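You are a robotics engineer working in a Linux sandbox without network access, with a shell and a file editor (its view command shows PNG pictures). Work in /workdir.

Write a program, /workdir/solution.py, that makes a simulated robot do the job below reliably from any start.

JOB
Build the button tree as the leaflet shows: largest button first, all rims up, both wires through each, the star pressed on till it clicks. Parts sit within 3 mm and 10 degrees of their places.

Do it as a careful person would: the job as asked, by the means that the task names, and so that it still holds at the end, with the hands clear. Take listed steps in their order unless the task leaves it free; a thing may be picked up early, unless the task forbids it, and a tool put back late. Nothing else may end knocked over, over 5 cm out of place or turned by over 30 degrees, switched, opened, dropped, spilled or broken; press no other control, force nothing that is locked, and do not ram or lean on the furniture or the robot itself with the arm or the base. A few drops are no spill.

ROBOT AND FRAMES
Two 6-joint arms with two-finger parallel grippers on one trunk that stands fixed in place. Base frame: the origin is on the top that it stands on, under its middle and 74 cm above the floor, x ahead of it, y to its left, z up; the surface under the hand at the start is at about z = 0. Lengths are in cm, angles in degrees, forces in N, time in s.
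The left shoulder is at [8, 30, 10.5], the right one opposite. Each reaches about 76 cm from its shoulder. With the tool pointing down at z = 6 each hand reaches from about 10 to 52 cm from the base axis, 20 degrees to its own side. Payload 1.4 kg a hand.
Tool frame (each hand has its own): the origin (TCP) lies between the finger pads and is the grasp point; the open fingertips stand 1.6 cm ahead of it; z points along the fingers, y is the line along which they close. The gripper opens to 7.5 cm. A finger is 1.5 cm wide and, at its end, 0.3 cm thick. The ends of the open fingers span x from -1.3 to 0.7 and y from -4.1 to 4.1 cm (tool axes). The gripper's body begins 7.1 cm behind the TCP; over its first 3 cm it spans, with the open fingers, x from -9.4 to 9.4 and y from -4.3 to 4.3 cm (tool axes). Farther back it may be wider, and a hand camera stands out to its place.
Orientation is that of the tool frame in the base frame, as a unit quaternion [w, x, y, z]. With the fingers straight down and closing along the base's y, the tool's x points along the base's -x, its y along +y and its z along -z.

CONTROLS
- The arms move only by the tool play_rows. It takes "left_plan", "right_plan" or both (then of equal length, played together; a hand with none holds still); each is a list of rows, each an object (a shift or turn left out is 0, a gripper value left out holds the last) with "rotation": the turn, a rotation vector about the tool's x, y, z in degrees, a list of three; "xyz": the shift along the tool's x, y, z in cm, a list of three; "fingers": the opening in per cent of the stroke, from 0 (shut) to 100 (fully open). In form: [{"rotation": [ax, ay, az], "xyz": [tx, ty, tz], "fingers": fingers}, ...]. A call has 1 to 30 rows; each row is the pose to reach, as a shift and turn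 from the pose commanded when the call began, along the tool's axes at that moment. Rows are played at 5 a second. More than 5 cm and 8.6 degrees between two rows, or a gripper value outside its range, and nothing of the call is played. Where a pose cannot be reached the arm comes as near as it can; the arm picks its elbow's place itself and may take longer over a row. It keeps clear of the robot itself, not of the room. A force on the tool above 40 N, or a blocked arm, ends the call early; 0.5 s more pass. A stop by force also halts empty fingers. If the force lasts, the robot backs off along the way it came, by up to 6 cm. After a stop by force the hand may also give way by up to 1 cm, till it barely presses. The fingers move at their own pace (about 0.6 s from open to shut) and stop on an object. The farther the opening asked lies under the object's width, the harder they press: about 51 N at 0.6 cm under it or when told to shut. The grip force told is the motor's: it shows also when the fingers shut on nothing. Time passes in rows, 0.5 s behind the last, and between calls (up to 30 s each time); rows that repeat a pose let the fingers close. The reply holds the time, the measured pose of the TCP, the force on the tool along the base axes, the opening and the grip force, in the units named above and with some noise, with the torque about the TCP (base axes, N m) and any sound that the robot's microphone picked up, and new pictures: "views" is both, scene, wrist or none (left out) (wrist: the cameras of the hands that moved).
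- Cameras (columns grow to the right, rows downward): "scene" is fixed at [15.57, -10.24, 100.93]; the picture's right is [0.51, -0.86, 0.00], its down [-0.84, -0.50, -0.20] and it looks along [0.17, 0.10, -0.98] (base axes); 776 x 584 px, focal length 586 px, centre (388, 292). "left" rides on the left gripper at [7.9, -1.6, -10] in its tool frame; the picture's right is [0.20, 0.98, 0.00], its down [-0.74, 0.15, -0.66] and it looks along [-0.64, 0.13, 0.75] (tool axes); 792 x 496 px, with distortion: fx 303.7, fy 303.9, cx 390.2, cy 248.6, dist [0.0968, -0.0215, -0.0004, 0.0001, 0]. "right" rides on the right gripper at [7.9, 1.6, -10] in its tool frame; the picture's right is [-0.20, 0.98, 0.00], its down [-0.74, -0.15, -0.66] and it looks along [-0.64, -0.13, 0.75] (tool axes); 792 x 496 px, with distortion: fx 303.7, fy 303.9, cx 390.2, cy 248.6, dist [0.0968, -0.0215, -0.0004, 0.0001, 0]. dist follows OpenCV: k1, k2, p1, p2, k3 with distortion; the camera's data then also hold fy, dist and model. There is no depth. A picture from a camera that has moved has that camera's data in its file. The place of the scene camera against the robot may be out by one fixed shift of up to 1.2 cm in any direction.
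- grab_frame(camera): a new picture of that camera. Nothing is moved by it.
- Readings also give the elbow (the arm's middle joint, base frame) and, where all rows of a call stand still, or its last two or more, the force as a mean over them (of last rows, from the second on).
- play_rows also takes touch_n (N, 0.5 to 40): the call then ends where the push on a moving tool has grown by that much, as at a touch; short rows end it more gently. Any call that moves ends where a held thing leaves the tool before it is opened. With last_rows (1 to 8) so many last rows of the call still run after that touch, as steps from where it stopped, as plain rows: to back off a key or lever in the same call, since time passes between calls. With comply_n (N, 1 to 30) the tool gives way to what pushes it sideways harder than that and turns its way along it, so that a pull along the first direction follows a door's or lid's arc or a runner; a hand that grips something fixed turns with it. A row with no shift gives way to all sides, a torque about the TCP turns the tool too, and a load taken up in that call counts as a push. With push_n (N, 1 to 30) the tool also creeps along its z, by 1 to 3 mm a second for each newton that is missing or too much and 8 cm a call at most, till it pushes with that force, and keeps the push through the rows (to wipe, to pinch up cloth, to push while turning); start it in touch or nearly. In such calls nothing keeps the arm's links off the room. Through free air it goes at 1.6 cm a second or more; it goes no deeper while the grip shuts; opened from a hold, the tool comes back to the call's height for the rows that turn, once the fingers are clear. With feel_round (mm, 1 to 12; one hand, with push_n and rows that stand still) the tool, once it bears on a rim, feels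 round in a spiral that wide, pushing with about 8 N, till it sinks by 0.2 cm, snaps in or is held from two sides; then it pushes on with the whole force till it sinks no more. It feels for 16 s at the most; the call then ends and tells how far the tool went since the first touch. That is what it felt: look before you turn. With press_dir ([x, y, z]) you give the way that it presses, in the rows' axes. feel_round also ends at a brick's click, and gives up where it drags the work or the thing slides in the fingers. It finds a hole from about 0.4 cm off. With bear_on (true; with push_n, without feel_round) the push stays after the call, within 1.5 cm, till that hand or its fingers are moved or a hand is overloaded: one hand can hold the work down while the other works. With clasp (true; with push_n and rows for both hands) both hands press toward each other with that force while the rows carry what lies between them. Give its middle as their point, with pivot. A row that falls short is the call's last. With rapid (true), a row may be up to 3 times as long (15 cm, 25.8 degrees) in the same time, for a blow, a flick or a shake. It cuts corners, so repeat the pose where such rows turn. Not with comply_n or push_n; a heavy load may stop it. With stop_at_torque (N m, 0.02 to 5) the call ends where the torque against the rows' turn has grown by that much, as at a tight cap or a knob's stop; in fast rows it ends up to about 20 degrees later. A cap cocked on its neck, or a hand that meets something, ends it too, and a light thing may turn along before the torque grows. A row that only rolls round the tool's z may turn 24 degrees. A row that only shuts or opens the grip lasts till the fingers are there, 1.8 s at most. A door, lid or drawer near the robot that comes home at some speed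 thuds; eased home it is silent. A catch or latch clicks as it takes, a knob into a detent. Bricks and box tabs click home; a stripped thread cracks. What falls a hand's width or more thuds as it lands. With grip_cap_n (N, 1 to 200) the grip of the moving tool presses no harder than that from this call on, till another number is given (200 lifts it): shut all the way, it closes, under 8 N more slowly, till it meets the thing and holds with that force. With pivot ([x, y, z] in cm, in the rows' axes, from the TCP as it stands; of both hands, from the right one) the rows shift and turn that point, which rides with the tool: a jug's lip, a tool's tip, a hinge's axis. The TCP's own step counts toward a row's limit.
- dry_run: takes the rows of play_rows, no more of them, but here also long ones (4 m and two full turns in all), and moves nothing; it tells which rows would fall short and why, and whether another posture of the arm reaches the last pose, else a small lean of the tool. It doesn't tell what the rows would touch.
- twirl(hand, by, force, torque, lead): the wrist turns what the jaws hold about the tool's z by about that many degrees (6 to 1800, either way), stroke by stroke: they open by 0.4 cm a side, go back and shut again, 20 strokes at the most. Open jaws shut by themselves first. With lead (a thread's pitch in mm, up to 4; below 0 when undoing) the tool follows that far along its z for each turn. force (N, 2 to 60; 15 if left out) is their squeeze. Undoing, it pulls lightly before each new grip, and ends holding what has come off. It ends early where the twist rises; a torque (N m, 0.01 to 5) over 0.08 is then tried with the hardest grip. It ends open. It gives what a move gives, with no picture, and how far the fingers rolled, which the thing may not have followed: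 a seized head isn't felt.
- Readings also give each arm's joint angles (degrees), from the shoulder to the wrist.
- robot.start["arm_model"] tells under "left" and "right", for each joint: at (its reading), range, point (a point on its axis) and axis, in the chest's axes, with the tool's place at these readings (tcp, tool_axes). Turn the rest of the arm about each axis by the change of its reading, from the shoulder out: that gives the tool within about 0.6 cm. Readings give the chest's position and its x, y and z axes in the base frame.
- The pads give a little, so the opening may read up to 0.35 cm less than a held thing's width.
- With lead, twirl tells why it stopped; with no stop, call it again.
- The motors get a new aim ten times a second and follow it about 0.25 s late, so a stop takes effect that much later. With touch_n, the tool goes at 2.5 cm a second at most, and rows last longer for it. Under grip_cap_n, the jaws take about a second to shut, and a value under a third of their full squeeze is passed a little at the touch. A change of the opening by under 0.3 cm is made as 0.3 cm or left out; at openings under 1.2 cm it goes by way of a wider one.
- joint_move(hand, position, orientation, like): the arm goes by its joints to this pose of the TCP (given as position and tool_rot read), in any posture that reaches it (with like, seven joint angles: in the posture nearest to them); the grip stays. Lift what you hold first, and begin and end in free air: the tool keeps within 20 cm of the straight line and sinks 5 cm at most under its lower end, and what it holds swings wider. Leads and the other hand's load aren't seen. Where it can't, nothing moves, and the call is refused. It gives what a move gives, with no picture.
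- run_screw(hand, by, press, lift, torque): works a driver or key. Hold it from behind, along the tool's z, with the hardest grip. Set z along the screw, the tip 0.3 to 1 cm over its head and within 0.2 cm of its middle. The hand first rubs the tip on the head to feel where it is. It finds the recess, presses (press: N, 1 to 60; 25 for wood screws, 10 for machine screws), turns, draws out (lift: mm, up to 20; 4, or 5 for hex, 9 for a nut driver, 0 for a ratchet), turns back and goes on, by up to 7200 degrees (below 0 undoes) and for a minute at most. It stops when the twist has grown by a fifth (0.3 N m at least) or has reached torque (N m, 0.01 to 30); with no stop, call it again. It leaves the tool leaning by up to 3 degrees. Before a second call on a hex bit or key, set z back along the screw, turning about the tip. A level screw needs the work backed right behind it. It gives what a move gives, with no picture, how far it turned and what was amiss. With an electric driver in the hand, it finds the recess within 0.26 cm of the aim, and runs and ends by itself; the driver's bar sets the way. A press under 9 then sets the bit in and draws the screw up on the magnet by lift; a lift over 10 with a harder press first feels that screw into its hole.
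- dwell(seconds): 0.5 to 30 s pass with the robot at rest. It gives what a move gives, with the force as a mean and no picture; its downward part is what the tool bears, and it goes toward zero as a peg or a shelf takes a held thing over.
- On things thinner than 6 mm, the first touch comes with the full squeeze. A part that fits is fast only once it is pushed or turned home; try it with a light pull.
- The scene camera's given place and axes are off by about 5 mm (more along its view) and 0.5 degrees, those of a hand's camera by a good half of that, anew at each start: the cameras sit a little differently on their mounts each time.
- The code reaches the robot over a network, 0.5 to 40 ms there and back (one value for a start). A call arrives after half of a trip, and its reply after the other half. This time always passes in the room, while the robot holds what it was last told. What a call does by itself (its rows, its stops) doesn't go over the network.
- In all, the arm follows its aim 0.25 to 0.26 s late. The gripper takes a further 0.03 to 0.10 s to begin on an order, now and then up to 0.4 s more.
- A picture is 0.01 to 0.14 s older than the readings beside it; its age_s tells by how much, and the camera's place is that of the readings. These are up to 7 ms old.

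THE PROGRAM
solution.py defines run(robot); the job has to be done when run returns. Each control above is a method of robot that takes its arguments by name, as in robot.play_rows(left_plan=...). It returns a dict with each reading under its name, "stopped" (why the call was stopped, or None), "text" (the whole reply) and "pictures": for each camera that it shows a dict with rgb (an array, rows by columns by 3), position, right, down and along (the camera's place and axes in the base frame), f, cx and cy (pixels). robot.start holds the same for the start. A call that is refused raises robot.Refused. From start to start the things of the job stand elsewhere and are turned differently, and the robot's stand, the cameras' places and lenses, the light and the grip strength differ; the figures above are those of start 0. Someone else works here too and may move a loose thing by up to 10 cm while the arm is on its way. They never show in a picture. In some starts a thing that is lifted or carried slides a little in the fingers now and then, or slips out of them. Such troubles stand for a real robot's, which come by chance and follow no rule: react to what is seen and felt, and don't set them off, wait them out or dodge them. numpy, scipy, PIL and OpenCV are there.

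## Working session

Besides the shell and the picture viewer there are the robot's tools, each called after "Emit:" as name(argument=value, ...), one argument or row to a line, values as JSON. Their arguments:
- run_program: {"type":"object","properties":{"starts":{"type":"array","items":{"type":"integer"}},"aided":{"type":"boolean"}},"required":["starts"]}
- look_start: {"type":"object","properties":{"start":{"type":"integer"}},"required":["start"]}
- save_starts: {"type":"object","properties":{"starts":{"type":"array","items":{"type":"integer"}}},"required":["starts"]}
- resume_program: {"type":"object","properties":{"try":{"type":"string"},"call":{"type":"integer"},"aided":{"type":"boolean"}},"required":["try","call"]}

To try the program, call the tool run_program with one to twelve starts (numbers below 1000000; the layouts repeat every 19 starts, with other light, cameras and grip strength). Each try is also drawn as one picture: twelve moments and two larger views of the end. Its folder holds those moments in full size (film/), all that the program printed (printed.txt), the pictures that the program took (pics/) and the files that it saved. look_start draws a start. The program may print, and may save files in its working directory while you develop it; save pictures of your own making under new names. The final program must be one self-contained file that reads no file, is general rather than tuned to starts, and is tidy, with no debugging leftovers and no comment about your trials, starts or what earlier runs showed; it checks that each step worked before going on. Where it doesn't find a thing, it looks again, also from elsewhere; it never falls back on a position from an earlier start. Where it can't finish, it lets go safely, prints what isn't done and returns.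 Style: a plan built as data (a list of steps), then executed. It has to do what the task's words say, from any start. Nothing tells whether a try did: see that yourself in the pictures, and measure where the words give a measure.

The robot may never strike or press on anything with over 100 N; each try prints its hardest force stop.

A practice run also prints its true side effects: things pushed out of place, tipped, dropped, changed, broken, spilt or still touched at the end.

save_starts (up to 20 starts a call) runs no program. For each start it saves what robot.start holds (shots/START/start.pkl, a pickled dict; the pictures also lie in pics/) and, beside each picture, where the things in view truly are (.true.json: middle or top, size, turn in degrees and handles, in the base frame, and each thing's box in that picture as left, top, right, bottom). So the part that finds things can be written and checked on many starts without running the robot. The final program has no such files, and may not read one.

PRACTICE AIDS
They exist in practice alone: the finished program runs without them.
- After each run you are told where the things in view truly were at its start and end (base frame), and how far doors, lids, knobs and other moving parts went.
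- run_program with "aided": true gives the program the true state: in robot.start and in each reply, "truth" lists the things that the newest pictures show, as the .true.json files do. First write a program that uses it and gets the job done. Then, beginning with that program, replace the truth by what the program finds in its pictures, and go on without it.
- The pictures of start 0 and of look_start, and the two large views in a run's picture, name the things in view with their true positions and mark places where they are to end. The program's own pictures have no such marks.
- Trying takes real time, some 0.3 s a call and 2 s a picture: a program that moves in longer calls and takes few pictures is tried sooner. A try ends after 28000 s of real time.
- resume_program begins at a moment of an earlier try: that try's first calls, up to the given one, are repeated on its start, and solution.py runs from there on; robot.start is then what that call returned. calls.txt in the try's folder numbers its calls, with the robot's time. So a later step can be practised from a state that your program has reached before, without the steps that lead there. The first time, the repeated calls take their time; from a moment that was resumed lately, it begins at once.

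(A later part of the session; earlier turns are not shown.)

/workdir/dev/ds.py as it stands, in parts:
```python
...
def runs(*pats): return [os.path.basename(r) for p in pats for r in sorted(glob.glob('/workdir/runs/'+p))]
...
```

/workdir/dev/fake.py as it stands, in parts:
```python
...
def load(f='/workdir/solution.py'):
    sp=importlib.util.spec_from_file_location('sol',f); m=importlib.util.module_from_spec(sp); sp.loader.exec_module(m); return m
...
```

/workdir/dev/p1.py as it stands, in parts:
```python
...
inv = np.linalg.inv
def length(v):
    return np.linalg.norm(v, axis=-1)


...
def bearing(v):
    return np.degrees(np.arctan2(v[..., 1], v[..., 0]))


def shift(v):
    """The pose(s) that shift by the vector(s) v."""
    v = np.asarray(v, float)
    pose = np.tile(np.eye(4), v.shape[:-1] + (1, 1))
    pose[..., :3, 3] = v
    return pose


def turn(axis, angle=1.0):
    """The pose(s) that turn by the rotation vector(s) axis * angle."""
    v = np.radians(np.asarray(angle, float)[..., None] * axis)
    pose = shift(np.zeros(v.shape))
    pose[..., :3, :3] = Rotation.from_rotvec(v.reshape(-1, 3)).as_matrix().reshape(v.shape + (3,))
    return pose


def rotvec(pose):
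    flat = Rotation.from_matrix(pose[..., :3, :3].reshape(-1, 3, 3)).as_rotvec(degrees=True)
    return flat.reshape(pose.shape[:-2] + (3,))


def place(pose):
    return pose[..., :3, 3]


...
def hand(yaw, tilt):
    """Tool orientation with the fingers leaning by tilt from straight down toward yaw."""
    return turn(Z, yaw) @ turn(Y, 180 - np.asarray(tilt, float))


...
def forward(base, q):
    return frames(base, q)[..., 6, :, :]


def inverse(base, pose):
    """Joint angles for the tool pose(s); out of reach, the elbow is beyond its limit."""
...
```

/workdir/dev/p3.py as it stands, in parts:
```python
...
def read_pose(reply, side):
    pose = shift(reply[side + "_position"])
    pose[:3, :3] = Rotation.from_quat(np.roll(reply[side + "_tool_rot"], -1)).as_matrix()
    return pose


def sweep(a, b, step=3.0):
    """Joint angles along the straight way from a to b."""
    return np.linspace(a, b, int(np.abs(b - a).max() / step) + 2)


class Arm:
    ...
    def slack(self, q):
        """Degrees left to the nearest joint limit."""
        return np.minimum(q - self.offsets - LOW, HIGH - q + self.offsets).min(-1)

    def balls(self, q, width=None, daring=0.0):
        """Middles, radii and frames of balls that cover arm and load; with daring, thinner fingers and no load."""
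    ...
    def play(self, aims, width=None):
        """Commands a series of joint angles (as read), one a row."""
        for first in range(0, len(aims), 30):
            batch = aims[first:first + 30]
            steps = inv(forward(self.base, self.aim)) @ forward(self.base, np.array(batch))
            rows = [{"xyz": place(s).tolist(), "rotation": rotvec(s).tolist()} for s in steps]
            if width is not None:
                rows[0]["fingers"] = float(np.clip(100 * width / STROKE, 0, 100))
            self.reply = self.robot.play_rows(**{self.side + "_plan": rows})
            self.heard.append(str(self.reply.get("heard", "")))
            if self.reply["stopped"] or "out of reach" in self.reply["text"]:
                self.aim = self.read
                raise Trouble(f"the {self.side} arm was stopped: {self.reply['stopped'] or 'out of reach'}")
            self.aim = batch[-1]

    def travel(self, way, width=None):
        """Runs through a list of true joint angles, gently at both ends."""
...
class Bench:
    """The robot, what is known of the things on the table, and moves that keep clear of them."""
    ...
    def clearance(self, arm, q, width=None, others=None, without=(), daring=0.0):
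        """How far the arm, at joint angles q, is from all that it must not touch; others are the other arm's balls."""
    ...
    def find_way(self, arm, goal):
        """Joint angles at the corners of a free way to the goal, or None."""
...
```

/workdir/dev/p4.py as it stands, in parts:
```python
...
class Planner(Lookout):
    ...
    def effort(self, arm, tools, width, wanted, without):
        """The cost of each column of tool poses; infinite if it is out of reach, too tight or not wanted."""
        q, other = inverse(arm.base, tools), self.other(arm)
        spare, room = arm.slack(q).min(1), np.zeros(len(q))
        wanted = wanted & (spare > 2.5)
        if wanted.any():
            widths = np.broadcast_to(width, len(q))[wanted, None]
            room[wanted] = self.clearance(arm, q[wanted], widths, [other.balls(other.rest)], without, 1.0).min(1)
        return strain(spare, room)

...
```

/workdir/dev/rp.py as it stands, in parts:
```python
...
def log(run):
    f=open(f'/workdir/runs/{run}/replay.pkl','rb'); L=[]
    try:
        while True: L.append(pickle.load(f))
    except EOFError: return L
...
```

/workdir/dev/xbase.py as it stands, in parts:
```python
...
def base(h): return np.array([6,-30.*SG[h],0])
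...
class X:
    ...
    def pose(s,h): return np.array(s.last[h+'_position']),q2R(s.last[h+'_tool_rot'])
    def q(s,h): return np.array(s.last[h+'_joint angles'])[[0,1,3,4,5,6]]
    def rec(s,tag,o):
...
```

```bash
cd /workdir; grep -A45 "2.6 cm button (right\|2.6 cm button right\|2.6 cm button left" runs/019_start4/say.txt | grep -v "^   #" | cut -c1-220 | head -40; cat > dev/oor.py <<'E'
from ds import *
for r in runs(*sys.argv[1:]):
    L=log(r)
    for n,e in enumerate(L):
        if e[0]=='play_rows' and ('out of reach' in e[2]['text']):
            side=list(e[1])[0].split('_')[0]; k=[j for j in range(n) if 'state' in L[j][2]][-1]
            txt=e[2]['text']; i=txt.find('out of reach')
            print(r,n,side,len(e[1][side+'_plan']),L[k][2]['state']['tag'][:3],np.array(e[2][side+'_joint angles']),np.array(e[2][side+'_position']),repr(txt[max(0,i-40):i+130]))
E
cd dev; python3 oor.py '019_*'
```

```text
[399s #370-376 cpu0.1] close_in 2.6 cm button left cost 1.4 w 2.5 at [24.38  2.88  1.77] tilt 25 q [-59.   1.  38.  25.   1.  -3.] 2.6 cm button: e[ 0.46 -0.74] z-0.06 yaw e0 F [-1.9  1.9  8.7]
[401s #377-377 cpu0.6] pin_stand stand: e[ 0.28 -0.42] z-0.00 yaw e0 n5
[401s #378-378 cpu0.0] feel_load True seen 0.88 hold [0.35 0.01 1.9 ] w 2.47 tilt 0.4 2.6 cm button: e[ 0.53 -0.78] z4.08 yaw e1 truth (array([24.5,  3. ,  4.5]), -6.0, 1)
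[414s #378-386 cpu1.0] approach 
[430s #386-415 cpu2.8] thread 
[434s #420-420 cpu0.5] is_seated True z 10.98 [0.69 0.63 0.65 0.8 ] truth (array([39.6,  7.8, 11.4]), 43.0, 0)
[434s #420-420 cpu0.5] pin_stand stand: e[ 0.27 -0.4 ] z-0.00 yaw e-0 n4
[443s #423-423 cpu0.6] pin_stand stand: e[ 0.26 -0.4 ] z-0.00 yaw e-0 n4
[455s #423-436 cpu0.2] close_in star left cost 1.7 w 2.26 at [ 24.17 -13.46   2.23] tilt 10 q [-69.  46. -29.  63.  -1.   4.] star: e[ 0.33 -0.94] z1.74 yaw e1 F [ 1.7 -4.5  0.3]
[457s #437-437 cpu0.5] pin_stand stand: e[ 0.25 -0.39] z-0.00 yaw e-0 n4
[457s #438-438 cpu0.0] feel_load True seen 0.91 hold [-1.11 -0.02  0.73] w 2.26 tilt 105.2 star: e[ 0.35 -0.83] z6.58 yaw e-0 truth (array([ 23.8, -12.3,   5.8]), -167.0, 105)
[457s #438-438 cpu0.2] meeting [ 38.18  27.54   5.74   0.56 106.    46.  ]
[463s #440-440 cpu0.1] feel_load True seen 0.92 hold [-1.12 -0.03  0.73] w 2.26 tilt 81.7 star: e[ 0.48 -0.14] z26.46 yaw e-0 truth (array([28.7, 14.1, 26.8]), -4.0, 81)
[476s #441-450 cpu0.2] close_in star right cost 38.2 w 0.77 at [28.13 12.7  26.56] tilt 96 q [ 63.  -1.  34. -40. -13.  12.] star: e[0.96 0.13] z27.27 yaw e-3 F [ 1.8  3.8 -0.4]
[478s #438-452 cpu0.9] hand_over 
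[478s #452-452 cpu0.5] pin_stand stand: e[ 0.25 -0.4 ] z-0.00 yaw e-0 n4
[478s #453-453 cpu0.0] feel_load True seen 0.82 hold [ 0.65 -0.05  3.55] w 0.77 tilt 79.1 star: e[0.98 0.24] z27.44 yaw e6 truth (array([28.7, 14.1, 26.9]), 0.0, 81)
[492s #453-463 cpu0.7] put_aside 
[492s #463-463 cpu0.5] pin_stand stand: e[ 0.24 -0.4 ] z-0.00 yaw e-0 n4
[499s #466-466 cpu0.7] pin_stand stand: e[ 0.29 -0.33] z-0.00 yaw e-0 n5
[705s #541-541 cpu1.2] pin_stand stand: e[ 0.27 -0.27] z-0.00 yaw e-0 n12
[1020s #652] take TROUBLE the star is not to be seen
[1020s #652] fetch TROUBLE the star is not to be seen
[1020s #652-652 cpu0.0] recover 
[1020s #652-652 cpu1.2] pin_stand stand: e[ 0.26 -0.27] z-0.00 yaw e-0 n12
[1289s #744] take TROUBLE the right arm was stopped: out of reach
[1289s #744] fetch TROUBLE the right arm was stopped: out of reach
[1289s #744-744 cpu0.0] recover 
[1289s #744-744 cpu1.2] pin_stand stand: e[ 0.28 -0.29] z-0.00 yaw e-0 n12
[1291s #745] take TROUBLE the right arm was stopped: out of reach
[1291s #745] fetch TROUBLE the right arm was stopped: out of reach
[1291s #745-745 cpu0.0] recover 
[1291s #745-745 cpu1.2] pin_stand stand: e[ 0.28 -0.3 ] z-0.00 yaw e-0 n12
[1410s #783] take TROUBLE the right arm was stopped: out of reach
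[1410s #783] fetch TROUBLE the right arm was stopped: out of reach
019_start11 492 right 1 ['close_in', 'take', 'fetch'] [112.3 -32.5   0.  145.9  51.5  80.3 -69.5] [  0.48 -13.26   4.51] "elbow: [10.6, -41.29, 32.78]\nright hand out of reach, approached as far as the arm can: row 1 (row 1: the arm would meet the robot's body; short by 0.6 cm and 2.0 degrees"
019_start14 87 left 6 ['close_in', 'take', 'fetch'] [ 66.2 -31.2   0.  145.7  55.4  68.5 -55.5] [ 9.52 15.23  4.15] "eft_elbow: [1.3, 40.7, 33.11]\nleft hand out of reach, approached as far as the arm can: row 6 (row 6: the arm would meet the robot's body; short by 0.8 cm and 0.0 degrees"
019_start14 92 left 6 ['close_in', 'take', 'fetch'] [ 62.5 -25.2   0.  140.6  64.3  63.1 -78.4] [ 9.52 15.29  5.11] "eft_elbow: [1.7, 38.2, 34.39]\nleft hand out of reach, approached as far as the arm can: row 4 (row 4: the arm would meet the robot's body; short by 0.6 cm and 1.0 degrees"
019_start2 478 right 16 ['check', 'carry_out', 'run'] [ 73.4  -1.4   0.  126.   73.5  95.2 -18.1] [ 12.64 -17.79   6.57] "_elbow: [6.41, -28.69, 36.9]\nright hand out of reach, approached as far as the arm can: row 15 (row 15: the arm would meet the robot's body; short by 0.6 cm and 2.0 degre"
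019_start4 744 right 20 ['view_of', 'search', 'take'] [117.4 -31.9   0.  134.5  80.5  96.5  78.4] [ -1.21 -21.27   9.12] "lbow: [11.49, -40.58, 32.89]\nright hand out of reach, approached as far as the arm can: row 18 (row 18: the arm would meet the robot's body; short by 0.5 cm and 1.0 degre"
019_start4 745 right 19 ['view_of', 'search', 'take'] [117.  -31.8   0.  134.5  80.4  96.5  78.9] [ -1.21 -21.16   9.11] "elbow: [11.41, -40.6, 32.89]\nright hand out of reach, approached as far as the arm can: row 1 (row 1: the arm would meet the robot's body; short by 0.4 cm and 1.0 degrees"
019_start4 783 right 20 ['view_of', 'search', 'take'] [ 58.6 -30.9   0.  126.1  84.5  90.3  39.2] [  8.94 -19.97  12.84] "elbow: [0.01, -39.92, 33.18]\nright hand out of reach, approached as far as the arm can: row 11 (row 11: the arm would meet the robot's body; short by 1.3 cm and 2.0 degre"
019_start4 877 right 21 ['view_of', 'search', 'take'] [ 74.4 -33.2   0.  128.4  82.8  92.1  50.9] [  6.15 -19.06  12.14] "t_elbow: [2.7, -42.0, 32.61]\nright hand out of reach, approached as far as the arm can: row 13 (row 13: the arm would meet the robot's body; short by 0.8 cm and 2.0 degre"
019_start4 1205 right 21 ['view_of', 'search', 'take'] [118.8 -33.1   0.  133.8  80.3  96.3  75.9] [ -1.57 -21.29   9.6 ] "elbow: [11.99, -40.9, 32.61]\nright hand out of reach, approached as far as the arm can: row 19 (row 19: the arm would meet the robot's body; short by 1.2 cm and 3.0 degre"
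019_start4 1298 right 22 ['view_of', 'search', 'take'] [117.4 -30.8   0.  133.7  81.8  91.4  14.9] [  1.92 -23.69   9.91] "elbow: [11.3, -40.21, 33.19]\nright hand out of reach, approached as far as the arm can: row 20 (row 20: the arm would meet the robot's body; short by 0.6 cm and 3.0 degre"
019_start4 1339 right 20 ['view_of', 'search', 'take'] [113.5 -35.4   0.  132.8  80.2  97.1  67.1] [ -0.19 -20.62  10.34] "elbow: [11.29, -42.19, 32.0]\nright hand out of reach, approached as far as the arm can: row 18 (row 18: the arm would meet the robot's body; short by 1.3 cm and 3.0 degre"
019_start6 85 right 12 ['check', 'carry_out', 'run'] [83.1 24.2  0.  95.  17.3 94.9  5.1] [13.05 20.03  7.47] "_elbow: [7.48, -17.3, 34.61]\nright hand out of reach, approached as far as the arm can: row 12 (row 12: the arm would meet the robot's body; short by 0.4 cm and 0.0 degre"
019_start6 94 left 4 ['close_in', 'take', 'fetch'] [ 45.2 -37.3   0.  149.8  56.1  72.2 -63.5] [14.79 19.24  3.32] "t_elbow: [-3.89, 39.89, 31.5]\nleft hand out of reach, approached as far as the arm can: row 2 (row 2: the arm would meet the robot's body; short by 0.4 cm and 0.0 degrees"
019_start7 249 left 29 ['check', 'carry_out', 'run'] [-58.8 -17.7   0.  138.3  70.1  84.8  35.5] [14.75 36.6   5.7 ] "t_elbow: [2.89, 24.78, 35.68]\nleft hand out of reach, approached as far as the arm can: row 25 (row 25: the arm would meet the robot's body; short by 0.3 cm and 7.0 degre"
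019_start7 261 left 4 ['close_in', 'take', 'fetch'] [-63.5  -8.    0.  141.2  67.9  77.1  26.9] [14.75 34.87  4.06] "t_elbow: [5.21, 28.52, 36.59]\nleft hand out of reach, approached as far as the arm can: row 1 (row 1: the arm would meet the robot's body; short by 0.5 cm and 0.0 degrees"
```

```bash
cd /workdir/dev && cat > x_dry.py <<'E'

# practice only: maps the controller's body check
import pickle,re
def run(robot):
    b=Bench(robot); b.depth=70; b.stand.pose=shift([200,0,0]); out=[]
    rng=np.random.default_rng(int(abs(robot.start['left_position'][2])*1000))
    for a in b.arms: a.travel([a.rest])
    for k in range(900):
        a=b.arms[k%2]; s=np.sign(a.base[1])
        while True:
            n=400
            P=shift(rng.uniform([-6,-28,1.5],[26,48,30 if k%6<2 else 12],(n,3))*[1,s,1]); 
            yaw=bearing(place(P)-a.base)+rng.normal(0,60,n)
            P=P@hand(yaw,rng.uniform(-40,70,n))@turn(Z,rng.normal(0,40,n))
            q=inverse(a.base,P); q=q[a.slack(q)>2]
            c=b.clearance(a,q,7.5)
            far=b.clearance(a,inverse(a.base,shift([0,0,0])@forward(a.base,q)),7.5)
            m,r,l=a.balls(q,7.5); low=(m[...,2]-r)[:,l>1].min(1)
            q=q[(c<3.2)&(c>-1.5)&(low>-1)&(c<low+1-1e-6)]
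            if len(q): break
        goal=q[0]
        # a roomy pose near the goal to come from
        near=goal+rng.normal(0,14,(300,6)); near=near[a.slack(near)>2]; c=b.clearance(a,near,7.5); near=near[c>4.5]
        if not len(near): continue
        near=near[length(near-goal).argmin()]
        way=b.find_way(a,near)
        if way is None: continue
        C=[a.aim]+way; dense=np.vstack([sweep(u,v,1) for u,v in zip(C,C[1:])])
        aims=np.vstack([dense[np.linspace(0,len(dense)-1,15).astype(int)[1:]],np.linspace(near,goal,17)[1:]])
        steps=inv(forward(a.base,a.aim))@forward(a.base,aims)
        rows=[{"xyz":place(t).tolist(),"rotation":rotvec(t).tolist()} for t in steps]
        w=float(rng.choice([100,100,50,20])); rows[0]['fingers']=w
        try: o=robot.dry_run(**{a.side+'_plan':rows})
        except robot.Refused as e: o={'text':'refused '+str(e)}
        out.append((a.side,aims,w,o['text']))
    pickle.dump((out,{a.side:a.read for a in b.arms}),open('dry.pkl','wb'))
E
cat p1.py p2.py p3.py x_dry.py > ../solution.py
```

```text
(no output)
```

Emit:
run_program(
  starts=[0,1],
  aided=true,
)

```text
start 0: the program ran to its end; ended at 142 s after 891 calls; force stops 0; side effects: none; picture: runs/020_start0/film.png
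truly, at the start (base frame, cm): tree stand middle [20.7, 1.7, 6.4], turned 138.0 degrees; coat button middle [37.4, -15.0, 0.4], turned 80.0 degrees; coat button middle [38.2, 12.8, 0.4], turned -137.0 degrees; coat button middle [49.8, 20.4, 0.4], turned -172.0 degrees; coat button middle [25.8, -11.7, 0.4], turned 49.0 degrees; coat button middle [24.1, 20.3, 0.4], turned -93.0 degrees; coat button middle [35.5, -3.4, 0.4], turned 117.0 degrees; coat button middle [35.0, 21.6, 0.4], turned 11.0 degrees; tree star middle [12.2, -15.6, 0.9], turned 144.0 degrees; stock box middle [66.5, -32.5, 4.1], turned -90.0 degrees; stock box middle [66.5, 39.5, 4.1], turned -90.0 degrees; leaflet middle [66.3, 8.5, 13.3], turned -88.0 degrees; stock box middle [66.5, -52.5, 4.1], turned -90.0 degrees
truly, at the end (base frame, cm): tree stand middle [20.7, 1.7, 6.4], turned 138.0 degrees; coat button middle [37.4, -15.0, 0.4], turned 80.0 degrees; coat button middle [38.2, 12.8, 0.4], turned -137.0 degrees; coat button middle [49.8, 20.4, 0.4], turned -172.0 degrees; coat button middle [25.8, -11.7, 0.4], turned 49.0 degrees; coat button middle [24.1, 20.3, 0.4], turned -93.0 degrees; coat button middle [35.5, -3.4, 0.4], turned 117.0 degrees; coat button middle [35.0, 21.6, 0.4], turned 11.0 degrees; tree star middle [12.2, -15.6, 0.9], turned 144.0 degrees; stock box middle [66.5, -32.5, 4.1], turned -90.0 degrees; cottage roof middle [24.0, 74.5, 4.5], turned -90.0 degrees; stock box middle [66.5, 39.5, 4.1], turned -90.0 degrees

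start 1: the program ran to its end; ended at 151 s after 886 calls; force stops 0; side effects: none; picture: runs/020_start1/film.png
truly, at the start (base frame, cm): tree stand middle [39.2, 2.0, 6.4], turned -8.0 degrees; coat button middle [37.5, -24.8, 0.4], turned 88.0 degrees; coat button middle [25.6, -7.5, 0.4], turned 70.0 degrees; coat button middle [42.7, 19.8, 0.4], turned 14.0 degrees; coat button middle [12.7, -10.7, 0.4], turned 23.0 degrees; coat button middle [34.3, 25.3, 0.4], turned -178.0 degrees; coat button middle [48.1, -9.0, 0.4], turned -135.0 degrees; coat button middle [50.9, 1.3, 0.4], turned 151.0 degrees; tree star middle [33.2, -14.9, 0.9], turned -175.0 degrees; stock box middle [66.5, -32.5, 4.1], turned -90.0 degrees; stock box middle [66.5, 39.5, 4.1], turned -90.0 degrees; leaflet middle [66.0, 7.3, 13.3], turned -84.0 degrees; stock box middle [66.5, -52.5, 4.1], turned -90.0 degrees
truly, at the end (base frame, cm): tree stand middle [39.2, 2.0, 6.4], turned -8.0 degrees; coat button middle [37.5, -24.8, 0.4], turned 88.0 degrees; coat button middle [25.6, -7.5, 0.4], turned 70.0 degrees; coat button middle [42.7, 19.8, 0.4], turned 14.0 degrees; coat button middle [12.7, -10.7, 0.4], turned 23.0 degrees; coat button middle [34.3, 25.3, 0.4], turned -178.0 degrees; coat button middle [48.1, -9.0, 0.4], turned -135.0 degrees; coat button middle [50.9, 1.3, 0.4], turned 151.0 degrees; tree star middle [33.2, -14.9, 0.9], turned -175.0 degrees; cottage roof middle [24.0, 74.5, 4.5], turned -90.0 degrees; stock box middle [66.5, 39.5, 4.1], turned -90.0 degrees; stock box middle [66.5, -32.5, 4.1], turned -90.0 degrees
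```

```bash
cd /workdir/dev && python3 - <<'E'
import pickle,collections,re
out,_=pickle.load(open('../runs/020_start0/dry.pkl','rb'))
C=collections.Counter(re.sub(r'[-\d.]+','#',o[3])[:160] for o in out)
for k,v in C.most_common(8): print(v,repr(k))
for o in [o for o in out if 'body' in o[3]][:3]: print(o[3][:700]); print()
E
```

```text
676 'every row is in reach'
15 "right hand would fall short: row #, #, # (row #: the arm would meet the robot's body; short by # cm and # degrees; no clear posture reaches the last pose from h"
15 "left hand would fall short: row #, #, #, # (row #: the arm would meet the robot's body; short by # cm and # degrees; no clear posture reaches the last pose from"
13 "left hand would fall short: row # (row #: the arm would meet the robot's body; short by # cm and # degrees; no clear posture reaches the last pose from here; it"
11 "right hand would fall short: row # (row #: the arm would meet the robot's body; short by # cm and # degrees; no clear posture reaches the last pose from here; i"
11 "right hand would fall short: row #, #, #, #, # (row #: the arm would meet the robot's body; short by # cm and # degrees; no clear posture reaches the last pose "
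10 "left hand would fall short: row #, #, #, #, # (row #: the arm would meet the robot's body; short by # cm and # degrees; no clear posture reaches the last pose f"
9 "left hand would fall short: row #, # (row #: the arm would meet the robot's body; short by # cm and # degrees; no clear posture reaches the last pose from here;"
right hand would fall short: row 30 (row 30: the arm would meet the robot's body; short by 0.4 cm and 2.0 degrees; no clear posture reaches the last pose from here; it does with the tool turned by [-9.0, 29.0, 0.0] degrees about the base axes)

right hand would fall short: row 14, 15, 16, 17, 18, 19, 20, 21, 22, 23, 24, 25, 26, 27, 28, 29, 30 (row 14: the arm would meet the robot's body; short by 0.3 cm and 2.0 degrees; no clear posture reaches the last pose from here; it does with the tool turned by [0.0, 15.0, -3.0] degrees about the base axes)

right hand would fall short: row 30 (row 30: the arm would meet the robot's body; short by 0.5 cm and 1.0 degrees; no clear posture reaches the last pose from here; it does with the tool turned by [-11.0, -10.0, -1.0] degrees about the base axes)
```

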